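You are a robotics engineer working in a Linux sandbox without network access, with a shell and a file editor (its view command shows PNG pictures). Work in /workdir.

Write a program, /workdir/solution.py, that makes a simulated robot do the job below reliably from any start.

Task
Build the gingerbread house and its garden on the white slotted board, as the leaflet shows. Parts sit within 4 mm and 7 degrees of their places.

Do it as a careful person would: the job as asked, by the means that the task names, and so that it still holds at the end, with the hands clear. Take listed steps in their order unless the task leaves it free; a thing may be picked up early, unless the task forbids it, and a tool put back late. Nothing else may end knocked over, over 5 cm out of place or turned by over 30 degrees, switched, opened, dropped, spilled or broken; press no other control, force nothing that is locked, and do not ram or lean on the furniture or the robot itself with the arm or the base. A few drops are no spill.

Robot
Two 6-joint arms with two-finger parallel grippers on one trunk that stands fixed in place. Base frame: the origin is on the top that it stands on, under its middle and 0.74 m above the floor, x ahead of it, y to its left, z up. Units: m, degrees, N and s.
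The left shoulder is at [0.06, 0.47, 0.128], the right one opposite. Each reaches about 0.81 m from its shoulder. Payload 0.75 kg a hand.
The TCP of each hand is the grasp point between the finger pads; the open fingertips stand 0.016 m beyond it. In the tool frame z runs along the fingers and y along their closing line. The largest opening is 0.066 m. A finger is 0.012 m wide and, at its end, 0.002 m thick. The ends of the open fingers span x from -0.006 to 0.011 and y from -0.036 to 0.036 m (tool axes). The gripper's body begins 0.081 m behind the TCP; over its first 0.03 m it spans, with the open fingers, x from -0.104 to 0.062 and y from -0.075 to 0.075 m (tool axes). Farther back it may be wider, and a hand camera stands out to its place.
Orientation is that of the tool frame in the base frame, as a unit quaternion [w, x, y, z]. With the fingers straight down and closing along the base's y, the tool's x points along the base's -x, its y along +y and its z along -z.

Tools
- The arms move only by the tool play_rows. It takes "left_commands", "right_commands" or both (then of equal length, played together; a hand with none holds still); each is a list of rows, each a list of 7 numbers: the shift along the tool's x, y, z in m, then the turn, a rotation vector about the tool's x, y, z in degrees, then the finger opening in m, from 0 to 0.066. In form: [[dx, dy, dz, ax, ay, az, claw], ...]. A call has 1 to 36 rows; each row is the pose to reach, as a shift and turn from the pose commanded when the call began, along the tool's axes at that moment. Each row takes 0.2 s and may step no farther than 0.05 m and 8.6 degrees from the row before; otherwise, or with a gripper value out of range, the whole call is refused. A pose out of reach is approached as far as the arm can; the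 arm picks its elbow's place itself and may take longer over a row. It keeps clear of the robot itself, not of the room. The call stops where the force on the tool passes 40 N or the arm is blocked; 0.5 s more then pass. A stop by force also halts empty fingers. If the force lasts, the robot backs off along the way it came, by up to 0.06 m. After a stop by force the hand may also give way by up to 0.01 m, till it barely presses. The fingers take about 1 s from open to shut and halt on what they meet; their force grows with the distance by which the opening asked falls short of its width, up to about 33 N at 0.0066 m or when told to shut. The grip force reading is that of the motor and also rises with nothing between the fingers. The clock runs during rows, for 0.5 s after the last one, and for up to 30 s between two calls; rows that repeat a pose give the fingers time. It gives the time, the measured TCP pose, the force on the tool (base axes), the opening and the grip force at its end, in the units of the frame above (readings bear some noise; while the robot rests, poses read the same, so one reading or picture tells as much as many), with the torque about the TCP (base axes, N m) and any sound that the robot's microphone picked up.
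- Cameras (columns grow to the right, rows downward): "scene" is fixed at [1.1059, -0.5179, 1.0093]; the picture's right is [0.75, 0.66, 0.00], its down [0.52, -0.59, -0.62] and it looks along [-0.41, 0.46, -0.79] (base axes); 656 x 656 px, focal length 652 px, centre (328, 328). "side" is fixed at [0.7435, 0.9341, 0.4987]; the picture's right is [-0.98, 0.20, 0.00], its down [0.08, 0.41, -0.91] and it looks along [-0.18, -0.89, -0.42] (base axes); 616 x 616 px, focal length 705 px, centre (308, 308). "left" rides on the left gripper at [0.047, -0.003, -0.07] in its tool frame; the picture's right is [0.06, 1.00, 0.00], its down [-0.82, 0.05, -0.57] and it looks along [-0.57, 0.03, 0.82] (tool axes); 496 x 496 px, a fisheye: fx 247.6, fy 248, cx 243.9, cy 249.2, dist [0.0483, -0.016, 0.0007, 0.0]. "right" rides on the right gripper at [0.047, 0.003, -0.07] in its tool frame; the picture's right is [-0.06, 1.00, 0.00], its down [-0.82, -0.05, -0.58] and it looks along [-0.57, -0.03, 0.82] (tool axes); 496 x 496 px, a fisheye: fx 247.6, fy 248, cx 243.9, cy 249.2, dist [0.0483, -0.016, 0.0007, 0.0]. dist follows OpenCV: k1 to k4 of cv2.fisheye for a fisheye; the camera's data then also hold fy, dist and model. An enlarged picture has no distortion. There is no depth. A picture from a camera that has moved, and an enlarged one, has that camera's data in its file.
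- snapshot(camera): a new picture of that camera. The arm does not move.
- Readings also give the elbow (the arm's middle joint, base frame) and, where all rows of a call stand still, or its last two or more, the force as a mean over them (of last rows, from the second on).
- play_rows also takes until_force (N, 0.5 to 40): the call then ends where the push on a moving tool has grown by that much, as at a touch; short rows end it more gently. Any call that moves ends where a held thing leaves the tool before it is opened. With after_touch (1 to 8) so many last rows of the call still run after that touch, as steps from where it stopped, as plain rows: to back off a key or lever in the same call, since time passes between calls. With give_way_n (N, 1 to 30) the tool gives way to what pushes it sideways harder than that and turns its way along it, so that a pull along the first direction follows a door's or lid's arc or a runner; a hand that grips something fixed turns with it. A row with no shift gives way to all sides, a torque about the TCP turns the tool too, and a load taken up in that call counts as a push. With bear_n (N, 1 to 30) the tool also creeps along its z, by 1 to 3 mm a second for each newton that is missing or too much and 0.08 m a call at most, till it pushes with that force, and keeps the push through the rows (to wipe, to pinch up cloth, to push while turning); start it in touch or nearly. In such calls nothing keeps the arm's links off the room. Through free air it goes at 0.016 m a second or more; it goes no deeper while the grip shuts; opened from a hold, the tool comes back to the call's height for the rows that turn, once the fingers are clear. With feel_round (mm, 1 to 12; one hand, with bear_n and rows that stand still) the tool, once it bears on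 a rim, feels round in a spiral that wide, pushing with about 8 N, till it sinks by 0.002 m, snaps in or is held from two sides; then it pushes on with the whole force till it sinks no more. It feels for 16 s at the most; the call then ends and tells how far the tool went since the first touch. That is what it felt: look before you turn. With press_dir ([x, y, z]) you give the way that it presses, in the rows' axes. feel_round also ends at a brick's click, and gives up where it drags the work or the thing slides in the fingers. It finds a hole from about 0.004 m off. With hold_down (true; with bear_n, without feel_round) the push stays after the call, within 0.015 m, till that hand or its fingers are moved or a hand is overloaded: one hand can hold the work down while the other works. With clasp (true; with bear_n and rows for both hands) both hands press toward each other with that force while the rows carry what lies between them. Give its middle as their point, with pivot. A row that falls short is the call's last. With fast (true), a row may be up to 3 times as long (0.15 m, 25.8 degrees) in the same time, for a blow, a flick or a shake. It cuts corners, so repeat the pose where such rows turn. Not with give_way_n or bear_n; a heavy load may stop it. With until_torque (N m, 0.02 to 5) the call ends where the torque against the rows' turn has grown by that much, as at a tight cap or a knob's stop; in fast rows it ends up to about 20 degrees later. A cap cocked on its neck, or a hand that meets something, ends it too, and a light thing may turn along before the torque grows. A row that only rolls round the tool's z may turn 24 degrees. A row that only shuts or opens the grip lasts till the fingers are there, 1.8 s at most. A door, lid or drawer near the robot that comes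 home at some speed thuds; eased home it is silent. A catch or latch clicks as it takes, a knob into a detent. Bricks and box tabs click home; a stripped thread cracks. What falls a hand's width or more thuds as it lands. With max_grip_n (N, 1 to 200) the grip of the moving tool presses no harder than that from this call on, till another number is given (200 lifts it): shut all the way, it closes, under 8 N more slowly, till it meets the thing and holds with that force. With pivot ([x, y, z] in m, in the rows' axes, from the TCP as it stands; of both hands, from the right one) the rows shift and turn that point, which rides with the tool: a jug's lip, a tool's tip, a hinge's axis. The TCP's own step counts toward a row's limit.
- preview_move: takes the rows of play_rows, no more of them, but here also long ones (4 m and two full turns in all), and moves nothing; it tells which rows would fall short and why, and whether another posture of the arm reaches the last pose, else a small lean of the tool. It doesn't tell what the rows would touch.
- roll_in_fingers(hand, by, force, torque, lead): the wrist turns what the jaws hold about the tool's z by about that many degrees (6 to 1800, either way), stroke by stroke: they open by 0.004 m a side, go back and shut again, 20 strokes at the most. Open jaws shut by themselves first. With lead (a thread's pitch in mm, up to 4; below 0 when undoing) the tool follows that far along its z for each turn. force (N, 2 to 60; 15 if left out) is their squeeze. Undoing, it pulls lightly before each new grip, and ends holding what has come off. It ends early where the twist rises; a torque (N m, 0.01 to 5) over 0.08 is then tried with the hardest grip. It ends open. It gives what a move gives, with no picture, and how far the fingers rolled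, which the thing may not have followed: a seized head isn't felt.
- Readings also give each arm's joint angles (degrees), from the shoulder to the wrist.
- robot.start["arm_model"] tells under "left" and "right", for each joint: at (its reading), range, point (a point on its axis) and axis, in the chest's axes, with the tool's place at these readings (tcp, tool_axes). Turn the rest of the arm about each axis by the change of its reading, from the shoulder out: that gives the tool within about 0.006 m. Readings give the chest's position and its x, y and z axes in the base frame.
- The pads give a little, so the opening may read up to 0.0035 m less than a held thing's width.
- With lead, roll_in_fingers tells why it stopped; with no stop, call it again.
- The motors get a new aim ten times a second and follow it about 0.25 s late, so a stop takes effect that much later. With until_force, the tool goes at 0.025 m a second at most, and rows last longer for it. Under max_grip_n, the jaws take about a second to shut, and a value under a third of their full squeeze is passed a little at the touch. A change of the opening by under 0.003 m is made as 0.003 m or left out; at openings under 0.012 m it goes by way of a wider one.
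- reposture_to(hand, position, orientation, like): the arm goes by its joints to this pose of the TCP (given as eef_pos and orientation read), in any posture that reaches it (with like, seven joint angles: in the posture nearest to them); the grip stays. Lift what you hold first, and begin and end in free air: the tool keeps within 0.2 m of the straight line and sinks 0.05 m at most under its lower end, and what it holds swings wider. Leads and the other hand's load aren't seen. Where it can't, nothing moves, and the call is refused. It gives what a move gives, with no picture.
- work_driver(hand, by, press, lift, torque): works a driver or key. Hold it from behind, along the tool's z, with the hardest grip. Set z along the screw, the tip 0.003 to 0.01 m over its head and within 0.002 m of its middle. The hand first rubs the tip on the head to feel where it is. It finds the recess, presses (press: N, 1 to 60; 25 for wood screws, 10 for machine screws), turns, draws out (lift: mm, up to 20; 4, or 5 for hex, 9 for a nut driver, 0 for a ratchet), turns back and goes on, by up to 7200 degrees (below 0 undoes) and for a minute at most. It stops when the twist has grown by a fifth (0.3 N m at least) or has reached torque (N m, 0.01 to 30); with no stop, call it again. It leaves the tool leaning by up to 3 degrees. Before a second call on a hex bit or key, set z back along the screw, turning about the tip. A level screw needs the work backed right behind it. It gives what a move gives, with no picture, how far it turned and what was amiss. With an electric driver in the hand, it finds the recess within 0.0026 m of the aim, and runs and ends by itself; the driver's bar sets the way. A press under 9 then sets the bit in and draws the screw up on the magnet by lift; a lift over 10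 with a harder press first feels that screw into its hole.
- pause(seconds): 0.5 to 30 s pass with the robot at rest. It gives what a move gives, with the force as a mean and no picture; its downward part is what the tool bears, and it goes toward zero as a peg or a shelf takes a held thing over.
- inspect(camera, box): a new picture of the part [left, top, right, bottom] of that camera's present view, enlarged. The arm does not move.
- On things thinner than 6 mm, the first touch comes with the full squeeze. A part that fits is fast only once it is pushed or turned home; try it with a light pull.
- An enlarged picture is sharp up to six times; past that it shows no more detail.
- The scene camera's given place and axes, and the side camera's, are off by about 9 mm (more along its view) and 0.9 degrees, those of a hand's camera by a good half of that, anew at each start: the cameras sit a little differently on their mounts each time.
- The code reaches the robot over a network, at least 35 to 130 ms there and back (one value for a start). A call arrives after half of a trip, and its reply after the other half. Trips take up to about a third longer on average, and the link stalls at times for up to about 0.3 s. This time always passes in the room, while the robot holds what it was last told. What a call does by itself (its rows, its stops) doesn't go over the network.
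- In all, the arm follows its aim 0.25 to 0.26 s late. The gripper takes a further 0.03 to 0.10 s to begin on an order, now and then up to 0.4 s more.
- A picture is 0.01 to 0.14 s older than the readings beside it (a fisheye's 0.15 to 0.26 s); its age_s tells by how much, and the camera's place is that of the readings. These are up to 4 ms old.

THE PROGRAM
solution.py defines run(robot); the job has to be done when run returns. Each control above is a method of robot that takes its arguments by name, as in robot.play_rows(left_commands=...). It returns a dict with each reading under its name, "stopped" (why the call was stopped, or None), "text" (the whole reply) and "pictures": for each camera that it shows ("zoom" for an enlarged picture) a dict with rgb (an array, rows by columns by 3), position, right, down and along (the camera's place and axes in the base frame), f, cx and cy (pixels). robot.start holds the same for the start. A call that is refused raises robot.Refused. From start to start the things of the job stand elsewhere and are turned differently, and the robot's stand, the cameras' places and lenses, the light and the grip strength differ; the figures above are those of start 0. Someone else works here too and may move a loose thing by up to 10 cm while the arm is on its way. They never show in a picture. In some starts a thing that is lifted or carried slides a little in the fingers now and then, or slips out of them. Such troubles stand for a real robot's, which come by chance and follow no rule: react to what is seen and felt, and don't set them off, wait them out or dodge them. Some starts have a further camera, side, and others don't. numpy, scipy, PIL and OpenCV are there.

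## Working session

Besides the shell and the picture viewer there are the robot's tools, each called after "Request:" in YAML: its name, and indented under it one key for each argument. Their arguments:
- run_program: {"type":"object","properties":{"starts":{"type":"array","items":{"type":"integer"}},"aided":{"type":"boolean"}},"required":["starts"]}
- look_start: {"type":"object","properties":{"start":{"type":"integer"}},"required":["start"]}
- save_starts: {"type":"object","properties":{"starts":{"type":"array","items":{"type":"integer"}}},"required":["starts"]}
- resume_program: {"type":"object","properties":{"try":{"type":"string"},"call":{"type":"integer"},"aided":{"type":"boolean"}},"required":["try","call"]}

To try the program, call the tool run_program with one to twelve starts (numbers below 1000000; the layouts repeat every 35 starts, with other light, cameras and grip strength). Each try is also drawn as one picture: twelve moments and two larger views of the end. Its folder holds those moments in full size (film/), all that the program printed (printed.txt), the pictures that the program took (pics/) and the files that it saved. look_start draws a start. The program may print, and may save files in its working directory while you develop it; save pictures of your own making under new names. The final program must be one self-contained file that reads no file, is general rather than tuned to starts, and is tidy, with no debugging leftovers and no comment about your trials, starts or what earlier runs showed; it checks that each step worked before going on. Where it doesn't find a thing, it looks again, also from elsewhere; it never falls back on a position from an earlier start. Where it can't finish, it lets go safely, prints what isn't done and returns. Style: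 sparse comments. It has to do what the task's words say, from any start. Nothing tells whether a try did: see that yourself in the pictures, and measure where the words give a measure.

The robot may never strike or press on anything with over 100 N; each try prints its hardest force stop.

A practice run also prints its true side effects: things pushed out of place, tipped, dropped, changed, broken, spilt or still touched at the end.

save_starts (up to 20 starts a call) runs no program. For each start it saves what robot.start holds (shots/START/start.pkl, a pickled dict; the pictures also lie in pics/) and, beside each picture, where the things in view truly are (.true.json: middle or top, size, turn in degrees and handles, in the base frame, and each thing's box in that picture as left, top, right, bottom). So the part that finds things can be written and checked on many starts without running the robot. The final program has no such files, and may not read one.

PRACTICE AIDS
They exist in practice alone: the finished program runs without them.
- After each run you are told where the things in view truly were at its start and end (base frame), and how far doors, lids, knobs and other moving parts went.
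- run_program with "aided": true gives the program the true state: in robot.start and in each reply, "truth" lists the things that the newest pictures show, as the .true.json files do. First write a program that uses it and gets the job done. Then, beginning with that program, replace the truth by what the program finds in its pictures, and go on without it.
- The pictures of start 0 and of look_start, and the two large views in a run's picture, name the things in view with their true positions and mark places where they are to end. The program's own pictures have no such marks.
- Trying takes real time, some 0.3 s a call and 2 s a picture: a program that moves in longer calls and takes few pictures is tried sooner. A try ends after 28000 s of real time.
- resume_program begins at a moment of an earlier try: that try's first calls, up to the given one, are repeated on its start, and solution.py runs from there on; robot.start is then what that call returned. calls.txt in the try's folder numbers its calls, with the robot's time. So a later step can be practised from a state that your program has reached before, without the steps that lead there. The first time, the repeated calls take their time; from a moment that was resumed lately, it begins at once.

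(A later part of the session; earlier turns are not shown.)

```bash
cd /workdir && cat x1.py truth.py mont.py top.py t9.py mock.py; ls runs; ls runs/013_start26 runs/013_start26/pics; cat runs/013_start26/log.txt | cut -c1-250 | head -70
```

```text
def run(robot):
    try:
        w = World(robot); views = w.survey(); arm = w.arms['right']; board = w.named('board')[0]; rack = w.named('house rack')[0]
        own = w.peer(arm, rack.centre, views[:1]); own += w.peer(arm, board.centre - [0, 100, 0], own)
        T0 = at(430, -150, 140, 20) @ turn(1, rad(-10)) @ DOWN
        w.travel(arm, arm.joints(T0)); q0 = arm.joints(T0); arm.in_step = False
        def err(): return np.r_[arm.tool.T[:3, 3] - arm.poses(q0)[2][:3, 3], np.degrees(arm.q - q0)]
        def series(name, f, n=7):
            R = []
            for k in range(n): f(); R.append(err())
            log(name); log('\n', np.array(R)); log('std', np.std(R, 0))
        series('still', lambda: arm.send([arm.command] * 2, [66, 66]), 5)
        qu = arm.joints(shift(z=15) @ T0)
        sag = np.sum(arm.lag * arm.terms(q0, np.zeros(6)), 1)
        raw = lambda qs: arm.send(arm.base @ chain(np.array(qs) - sag)[3], [66] * len(qs))
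        series('plain', lambda: raw([qu, qu, qu] + list(np.linspace(qu, q0, 5))))
        series('compensated', lambda: arm.follow(np.array([qu, qu, qu] + list(np.linspace(qu, q0, 5))), free=False))
        series('compensated+4 still', lambda: arm.follow(np.array([qu, qu, qu] + list(np.linspace(qu, q0, 5)) + [q0] * 4), free=False))
        f = arm.lag[:, 1] * [1, 1, -1, 1, 1, 1]
        series('dither', lambda: raw([qu, qu, qu] + list(np.linspace(qu, q0, 3)) + [q0 + f * a for a in (1.6, -1.5, 1.3, -1.1, .9, -.6, .3, 0)]))
        d = rad([.6, .6, -.6, .6, .6, .6])
        series('all slide', lambda: arm.follow(np.array([qu, qu] + [q0 + d * a for a in (1.5, 1.5, 1, .6, .3, .1, 0)]), free=False))
        arm.in_step = True
        # friction drag
        for body, p, d in ((board, board.centre * [1, 1, 0] + [-10, -60, 20], [0, -50, 0]),):
            T = shift(*p) @ turn(2, rad(45)) @ turn(1, rad(-22)) @ DOWN @ shift(-3.7, 0, -15.5)
            w.travel(arm, arm.joints(shift(z=30) @ T)); w.observe([arm.view()])
            arm.move(shift(z=4) @ T)
            for press in (20, 35):
                arm.follow(arm.timed([arm.aim, arm.joints(shift(z=-press) @ T)], 8), free=False)
                log('pressed', press, arm.tool.T[:3, 3] - T[:3, 3], arm.reply['right_wrist_force'])
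                for k in (.5, 1):
                    arm.follow(arm.timed([arm.aim, arm.joints(shift(*np.multiply(d, k)) @ shift(z=-press) @ T)], 6), free=False)
                    log('dragged', arm.tool.T[:3, 3] - T[:3, 3], arm.reply['right_wrist_force'])
                T = shift(*(arm.tool.T[:3, 3] - T[:3, 3]) * [1, 1, 0]) @ T
                arm.follow(arm.timed([arm.aim, arm.joints(shift(z=-press) @ T), arm.joints(shift(z=30) @ T)], 8), free=False)
                B = body.T; body.doubt(15, 15, 0, 0, 0, 5); w.observe([arm.view(), w.overview()]); log('moved', body.T[:3, 3] - B[:3, 3], tw(inv(B) @ body.T))
                d = [0, 50, 0]
        w.withdraw(arm)
    except Exception:
        log(traceback.format_exc()); print(traceback.format_exc())
import json,glob,numpy as np
def truth(s):
    T={}
    for f in sorted(glob.glob(f'/workdir/shots/{s}/pics/*.true.json')):
        for t in json.load(open(f))['things']: T[(t['name'],tuple(t['centre']))]=t
    return list(T.values())
import sys,cv2,numpy as np
def mont(files,cols,out,size=None):
    ims=[cv2.imread(f) if isinstance(f,str) else f for f in files]
    if size: ims=[cv2.resize(i,(size,int(size*i.shape[0]/i.shape[1])),interpolation=cv2.INTER_AREA if size<i.shape[1] else cv2.INTER_CUBIC) for i in ims]
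    h=max(i.shape[0] for i in ims);w=max(i.shape[1] for i in ims)
    rows=(len(ims)+cols-1)//cols
    M=np.zeros((rows*h,cols*w,3),np.uint8)
    for k,i in enumerate(ims): M[k//cols*h:k//cols*h+i.shape[0],k%cols*w:k%cols*w+i.shape[1]]=i
    cv2.imwrite(out,M)
if __name__=='__main__':
    mont(sys.argv[4:],int(sys.argv[2]),sys.argv[1],int(sys.argv[3]) or None)
from dev import *
def topview(v,z=14,k=.62,x=(200,760),y=(-600,640)):
    X,Y=np.meshgrid(np.arange(*x,1/k),np.arange(*y,1/k),indexing='ij')
    u=v.project(np.dstack([X,Y,0*X+z])).astype(np.float32)
    return cv2.remap(v.rgb[...,::-1].astype(np.uint8),u,None,cv2.INTER_LINEAR)
if __name__=='__main__':
    ims=[]
    for s in map(int,sys.argv[1:]):
        p=start(s)['pictures']['scene']; im=topview(View(p,Body('c',camera_pose(p))),k=.52); cv2.putText(im,str(s),(5,25),0,.9,(0,255,255),2); ims.append(im)
    mont(ims,3,'v/a.png')
from dev import *
ims=[]
for s in map(int,sys.argv[1:]):
    t0=time.time(); p=start(s)['pictures']['scene']; cam=Body('c',camera_pose(p)); v=View(p,cam); B=[]; out=[]
    for kind in ('house rack','garden rack','board','leaflet'):
        best=None
        for T,q in [(T@turn(2,a),q) for T,q in propose(kind,[v],B,2) for a in ((0,np.pi) if kind=='board' else (0,))]:
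            b=Body(kind,T); grp=[b]+[Body(k,T@S,b) for k,S in RACK_SEATS.get(kind,()) if k in TAB]
            F=Fit([v],grp,{b:[5,5,8,1,1,2]},B+grp).search().refine(); sh=F.share(*grp)
            if best is None or sh>best[0]: best=sh,q,grp
        B+=best[2]; out.append('%s %.2f %.2f'%(kind[:6],best[1],best[0]))
    tops=[b for b in B if b.parent is None]
    for b in tops: b.T=at(*b.T[:2,3],0,np.degrees(yaw_of(b.T)))
    for k in range(2): F=Fit([v],B,{cam:[6,6,9,.7,.7,.7],**{b:[6,6,0,0,0,1] for b in tops}},B); (F if k else F.search()).refine()
    t1=time.time()
    for kind in ('roof','roof','chimney',*LOLLIPOPS):
        P=propose(kind,[v],B,1)
        if P and P[0][1]>.2:
            b=Body(kind,P[0][0]); B.append(b); F=Fit([v],[b],{b:[2,2,2,3,3,3]},B).refine(); out.append('%s %.2f %.2f'%(kind[:5],P[0][1],F.share(b)))
        else: out.append(kind[:5]+' NONE')
    tb=true_world(s)
    err=[]
    for t in truth(s):
        for k in('roof','chimney'):
            if k in t['name']:
                X=[b for b in B if b.kind=='house rack'][0].T; c=apply(X@inv(tb[1].T),np.array(t['centre'])*1e3); m=[(norm(b.centre-c),np.degrees(np.arccos(b.T[2,2]))-t['tilt']) for b in B if b.kind==k]
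                if m and (min(m)[0]>6 or abs(min(m)[1])>6): err.append((k,*np.round(min(m)).tolist()))
    print(s,*err,'%.1f %.1f'%(t1-t0,time.time()-t1),' | '.join(out),[round(np.degrees(wrap(yaw_of(a.T)-yaw_of(b.T)))) for a in tops for b in tb if a.kind==b.kind])
    u=v.project(np.array([b.centre for b in B if b.kind!='leaflet'])); lo=np.maximum(u.min(0)-25,0).astype(int); hi=(u.max(0)+25).astype(int)
    im=draw(v,[b for b in B if b.parent is None],B,crop=(*lo,*hi),sp=5); cv2.putText(im,str(s),(5,25),0,.9,(0,255,255),2); ims.append(im)
mont([cv2.resize(i,None,fx=min(640/i.shape[1],560/i.shape[0]),fy=min(640/i.shape[1],560/i.shape[0]),interpolation=cv2.INTER_AREA) for i in ims[:9]],3,'v/a.png')
import sys,json,pickle,runpy,numpy as np
from lib0 import *
class Mock:
    class Refused(Exception): pass
    def __init__(s,n):
        s.start=pickle.load(open(f'shots/{n}/start.pkl','rb')); s.start['truth']=json.load(open(f'shots/{n}/pics/000_scene.true.json'))['things']
        s.T={h:rpose(s.start,h) for h in SH}; s.q={h:rjoints(s.start,h) for h in SH}; s.r=dict(s.start); s.n=0
    def play_rows(s,**k):
        s.n+=1
        for h in SH:
            T0=s.T[h]
            for r in k.get(h+'_commands',[]):
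                T=T0@TF(Rot.from_rotvec(r[3:6],degrees=True).as_matrix(),r[:3]); X=inv(s.T[h])@T
                assert np.linalg.norm(X[:3,3])<=.05 and np.degrees(Rot.from_matrix(X[:3,:3]).magnitude())<=8.6,'step'
                q=ik(h,T,s.q[h]); s.T[h]=T
                if q is None: print('UNREACH',h,T[:3,3])
                else: s.q[h]=q
                s.r[h+'_grip_width']=r[6]
            q=Rot.from_matrix(s.T[h][:3,:3]).as_quat(); s.r[h+'_orientation']=[q[3],*q[:3]]; s.r[h+'_eef_pos']=list(s.T[h][:3,3])
            q=np.degrees(s.q[h]); g=-1 if h=='left' else 1; s.r[h+'_joint angles']=[g*q[0],q[1],0,q[2],g*q[3],q[4],g*q[5]]
        return dict(s.r)
    def snapshot(s,camera): return {'pictures':{camera:s.start['pictures'][camera]}}
    def inspect(s,camera,box): return {'pictures':{'zoom':s.start['pictures'][camera]}}
    def pause(s,seconds): return dict(s.r)
m=Mock(int(sys.argv[1])); runpy.run_path('solution.py')['run'](m); print('calls',m.n)
003_start0
004_start0
005_start0
006_start0
006_start35
007_start0
007_start35
008_start0
009_start0
010_start5
010_start9
011_start0
011_start10
011_start3
011_start7
012_start15
012_start21
013_start26
runs/013_start26:
calls.txt
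film
film.png
log.txt
pics
printed.txt
rec001.pkl
rec002.pkl
rec003.pkl
rec004.pkl
rec005.pkl
rec006.pkl
solution.py

runs/013_start26/pics:
000_left.json
000_left.png
000_right.json
000_right.png
000_scene.json
000_scene.png
000_side.json
000_side.png
006_right.json
006_right.png
009_right.json
009_right.png
015_left.json
015_left.png
017_left.json
017_left.png
018_scene.json
018_scene.png
019_zoom.json
019_zoom.png
021_zoom.json
021_zoom.png
022_zoom.json
022_zoom.png
025_right.json
025_right.png
028_right.json
028_right.png
086_right.json
086_right.png
094_right.json
094_right.png
095_scene.json
095_scene.png
   4 #   follow 22 dq [-0.11  0.19 -0.44  0.13  0.05 -0.1 ] way [-1  0  0  0  0  0] dp [ 0.99 -1.21  0.8 ] F [0.9, 0.8, 0.0]
   4 #   route [0] 2.00
   6 #   follow 10 dq [ 0.25 -0.18  0.46 -0.1  -0.28  0.12] way [ 1 -1  1  0 -1 -1] dp [-0.17  1.38 -1.46] F [5.0, -3.5, 2.8]
   8  calibrate right 0.54 [ 46.11   1.37 -67.57] [np.float64(33.01222982924852), np.float64(-32.94289657016725)]
   9  calibrate right 0.59 [ 45.6   2.2 -67.2] [np.float64(7.798046428582752), np.float64(-8.347344582818113)]
  12 #   follow 18 dq [-0.31  0.51 -0.3   0.07  0.12 -0.1 ] way [1 0 0 0 0 0] dp [ 2.34 -0.41 -1.6 ] F [1.2, -0.2, -0.2]
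  12 #   route [0] 2.00
  14 #   follow 9 dq [ 0.34 -0.59  0.43 -0.25 -0.34  0.37] way [ 1 -1  1 -1 -1  1] dp [-1.77  0.02  1.04] F [5.1, 2.0, 2.8]
  16  calibrate left 0.31 [ 49.5    1.59 -68.44] [np.float64(32.82524661738226), np.float64(-32.950052126523474)]
  18  calibrate left 0.38 [ 49.37   1.11 -68.09] [np.float64(7.625501886172779), np.float64(-7.386858031036062)]
  20  base garden rack 0.79 [496.7 315.7   0.    0.    0.   -2.7]
  22  base house rack 0.79 [ 498.3 -308.3    0.     0.     0.     2.1]
  23  base board 0.95 [ 487.6   26.1    0.    -0.    -0.  -178.7]
  23    observe ['scene'] share 0.85 942 | garden rack 0.65/155 [ 2.9 -6.   0.   0.   0.  -0.7] | house rack 0.60/105 [-3.  -3.3  0.   0.   0.  -0.7] | board 0.94/342 [-1.3  3.8  0.   0.   0.  -0.7] | camera 0.00/0 [ 5.9 10.4  9.7  0.3 -0.3  1.3]
  23 #   record 1
  30    observe ['scene', 'scene', 'scene', 'scene'] share 0.94 4323 | camera 0.00/0 [ 0.3 -0.2 -1.8  0.  -0.   0. ]
  30 #   record 2
  32  base leaflet 0.84 [295.4  -4.9   0.    0.    0.   -0.1]
  32 #   route [0] 2.00
  35 #   follow 13 dq [ 0.13  0.43  0.05 -0.13  0.31  0.39] way [ 1  1 -1  0  1 -1] dp [-0.36  0.17 -2.52] F [-5.4, -1.1, -3.9]
  36    observe ['camera'] share 0.81 439 | tool 0.00/0 [ 2.9  8.  -5.6 -2.5  1.3 -1.7] | garden rack 0.40/12 [-1.  -0.8  0.   0.   0.   0. ] | board 0.75/138 [-0.7 -0.9  0.   0.   0.  -0. ]
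  36 #   record 3
  36 #   route [0] 2.00
  39 #   follow 25 dq [-0.19 -0.26 -0.35 -0.05  0.23 -0.32] way [ 1  1 -1 -1 -1 -1] dp [ 1.17 -1.98  4.69] F [-9.0, -8.4, -4.5]
  41    observe ['camera'] share 0.86 614 | tool 0.00/0 [ 1.9  1.6 -0.2 -0.3  2.1 -0.4]
  41 #   record 4
  41 #   route [0] 2.00
  44 #   follow 28 dq [ 0.06  0.29 -0.09  0.17  0.01  0.11] way [-1 -1  1  1 -1  1] dp [-0.43  1.03 -2.01] F [7.0, 5.8, -0.2]
  48  still
  48  
 [[-0.54  0.82 -1.72  0.08  0.18  0.04  0.08 -0.09  0.28]
 [-0.64  0.72 -1.72  0.08  0.15  0.09  0.08 -0.11  0.28]
 [-0.74  0.62 -1.62  0.08  0.12  0.12  0.08 -0.1   0.28]
 [-0.74  0.52 -1.62  0.07  0.1   0.14  0.08 -0.11  0.27]
 [-0.74  0.53 -1.42  0.07  0.1   0.11  0.09 -0.08  0.27]]
  48  std [0.08 0.12 0.11 0.   0.03 0.03 0.   0.01 0.01]
  56  plain
  56  
 [[ 0.24 -0.    1.21  0.09 -0.31  0.31 -0.3  -0.46  0.05]
 [ 0.35  0.61  3.92  0.05 -0.4  -0.07 -0.07 -0.12 -0.1 ]
 [ 0.45  0.61  3.92  0.04 -0.38 -0.09 -0.07 -0.12 -0.11]
 [ 0.05  0.22  3.44  0.01 -0.42  0.04  0.02 -0.13 -0.28]
 [ 0.64  0.92  5.41  0.07 -0.43 -0.29 -0.12  0.03 -0.2 ]
 [ 0.44  0.71  4.91  0.07 -0.47 -0.14 -0.13 -0.08 -0.19]
 [ 0.44  0.61  4.91  0.06 -0.48 -0.12 -0.13 -0.09 -0.19]]
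  56  std [0.17 0.29 1.29 0.02 0.05 0.17 0.09 0.14 0.1 ]
  57 #   follow 8 dq [-0.1  -0.4  -0.03 -0.24 -0.05 -0.2 ] way [-1  1  1 -1 -1  1] dp [ 1.24 -1.07  3.71] F [1.4, 0.7, 2.9]
  58 #   follow 8 dq [-0.05 -0.5   0.2  -0.1  -0.14 -0.07] way [-1  1  1 -1 -1  1] dp [ 0.14 -0.88  3.23] F [0.6, 1.1, 3.0]
  59 #   follow 8 dq [-0.08 -0.4  -0.04  0.09  0.04 -0.15] way [-1  1  1 -1 -1  1] dp [ 0.25 -0.37  3.65] F [1.0, 0.4, 2.7]
  61 #   follow 8 dq [-0.12 -0.62  0.5  -0.39 -0.26  0.21] way [-1  1  1 -1 -1  1] dp [ 0.44 -2.57  2.71] F [1.4, 1.6, 2.2]
  62 #   follow 8 dq [-0.1  -0.58  0.46  0.05 -0.28  0.11] way [-1  1  1 -1 -1  1] dp [-0.45 -1.28  2.45] F [0.8, 0.4, 3.1]
  63 #   follow 8 dq [-0.16 -0.39 -0.09 -0.21  0.26 -0.05] way [-1  1  1 -1 -1  1] dp [ 0.94 -1.95  3.73] F [1.5, 1.1, 2.3]
  65 #   follow 8 dq [-0.11 -0.51  0.07  0.02 -0.07 -0.17] way [-1  1  1 -1 -1  1] dp [ 0.45 -0.77  4.04] F [-0.7, -0.3, 3.2]
  65  compensated
  65  
 [[ 1.24 -1.07  3.71 -0.1  -0.4  -0.03 -0.24 -0.05 -0.2 ]
 [ 0.14 -0.88  3.23 -0.05 -0.5   0.2  -0.1  -0.14 -0.07]
 [ 0.25 -0.37  3.65 -0.08 -0.4  -0.04  0.09  0.04 -0.15]
 [ 0.44 -2.57  2.71 -0.12 -0.62  0.5  -0.39 -0.26  0.21]
 [-0.45 -1.28  2.45 -0.1  -0.58  0.46  0.05 -0.28  0.11]
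 [ 0.94 -1.95  3.73 -0.16 -0.39 -0.09 -0.21  0.26 -0.05]
 [ 0.45 -0.77  4.04 -0.11 -0.51  0.07  0.02 -0.07 -0.17]]
  65  std [0.51 0.7  0.54 0.03 0.08 0.22 0.16 0.17 0.14]
  66 #   follow 12 dq [-0.15 -0.51  0.38 -0.23 -0.37 -0.34] way [-1  1  1 -1 -1  1] dp [ 0.94 -1.88  2.42] F [-0.8, -0.7, 1.8]
  68 #   follow 12 dq [-0.19 -0.7   0.77  0.06 -0.75 -0.31] way [-1  1  1 -1 -1  1] dp [ 0.14 -1.69  2.04] F [0.0, 2.4, 2.3]
  69 #   follow 12 dq [-0.16 -0.49  0.31 -0.1  -0.25  0.08] way [-1  1  1 -1 -1  1] dp [ 0.65 -1.67  2.63] F [1.2, 0.5, 2.4]
  71 #   follow 12 dq [-0.19 -0.46  0.17  0.03 -0.24 -0.24] way [-1  1  1 -1 -1  1] dp [ 0.95 -1.17  3.04] F [1.1, 1.0, 3.7]
  72 #   follow 12 dq [-0.21 -0.6   0.71  0.19 -0.6  -0.27] way [-1  1  1 -1 -1  1] dp [-0.15 -1.68  1.36] F [1.1, 1.0, 2.6]
  74 #   follow 12 dq [-0.19 -0.7   0.63  0.1  -0.36 -0.35] way [-1  1  1 -1 -1  1] dp [-0.45 -2.07  2.55] F [1.5, 1.2, 3.0]
  75 #   follow 12 dq [-0.13 -0.47  0.13  0.08 -0.07 -0.08] way [-1  1  1 -1 -1  1] dp [ 0.25 -0.97  3.25] F [1.5, 0.4, 2.8]
```

View /workdir/start0/pics/000_scene.png

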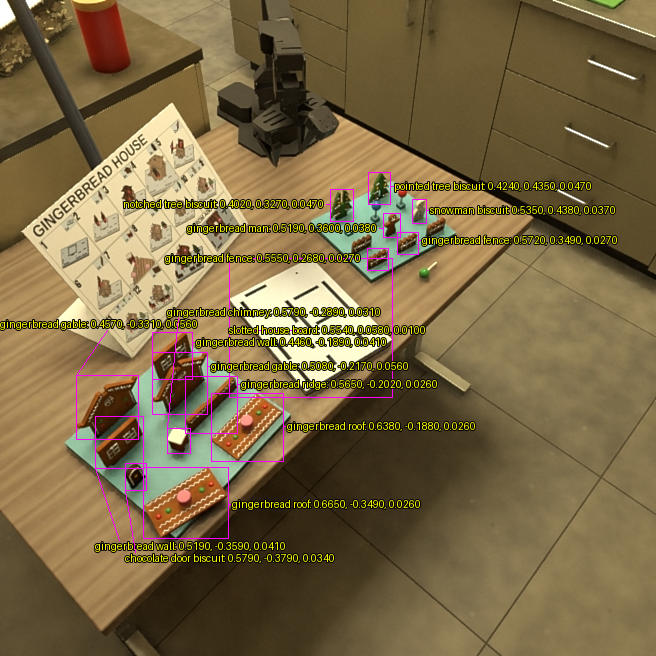

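```bash
cd /workdir && python top.py 0 1 2 3 4 5 6 7 8 9 10 11 && ls geo1 geo2 geo3 | head -80; cat runs/013_start26/calls.txt | head -8 | cut -c1-300; cat runs/013_start26/printed.txt | head
```

```text
geo1:
000_left.json
000_left.png
000_right.json
000_right.png
000_scene.json
000_scene.png
000_side.json
000_side.png
006_right.json
006_right.png
008_zoom.json
008_zoom.png
011_zoom.json
011_zoom.png
022_right.json
022_right.png
025_zoom.json
025_zoom.png
027_zoom.json
027_zoom.png
039_right.json
039_right.png
041_zoom.json
041_zoom.png
044_zoom.json
044_zoom.png

geo2:
000_left.json
000_left.png
000_right.json
000_right.png
000_scene.json
000_scene.png
000_side.json
000_side.png
007_right.json
007_right.png
010_zoom.json
010_zoom.png
012_zoom.json
012_zoom.png
025_right.json
025_right.png
027_zoom.json
027_zoom.png
030_zoom.json
030_zoom.png
042_left.json
042_left.png
045_zoom.json
045_zoom.png
047_zoom.json
047_zoom.png
060_left.json
060_left.png
062_zoom.json
062_zoom.png
065_zoom.json
065_zoom.png
077_left.json
077_left.png
080_zoom.json
080_zoom.png
082_zoom.json
082_zoom.png
094_left.json
094_left.png
097_zoom.json
097_zoom.png
099_zoom.json
099_zoom.png
111_left.json
111_left.png
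114_zoom.json
114_zoom.png
116_zoom.json
116_zoom.png
132_scene.json
1 0.8 s reposture_to
2 5.9 s play_rows
3 8.5 s play_rows
4 9.3 s play_rows
5 9.4 s snapshot
6 10.9 s play_rows
7 11.0 s snapshot
8 11.9 s reposture_to
Traceback (most recent call last):
  File "solution.py", line 1244, in run
    arm.follow(arm.timed([arm.aim, arm.joints(shift(z=-press) @ T)], 8), free=False)
    ~~~~~~~~~~^^^^^^^^^^^^^^^^^^^^^^^^^^^^^^^^^^^^^^^^^^^^^^^^^^^^^^^^^^^^^^^^^^^^^^
  File "solution.py", line 920, in follow
    self.send(self.base @ chain(np.array(commands))[3], openings)
    ~~~~~~~~~^^^^^^^^^^^^^^^^^^^^^^^^^^^^^^^^^^^^^^^^^^^^^^^^^^^^
  File "solution.py", line 907, in send
    raise Interrupted(self.reply['stopped'])
<run_path>.Interrupted: stopped in row 11 (right hand): the force on the tool passed its limit at 46 N (the readings are from after the stop); the commanded pose is now the measured one
```

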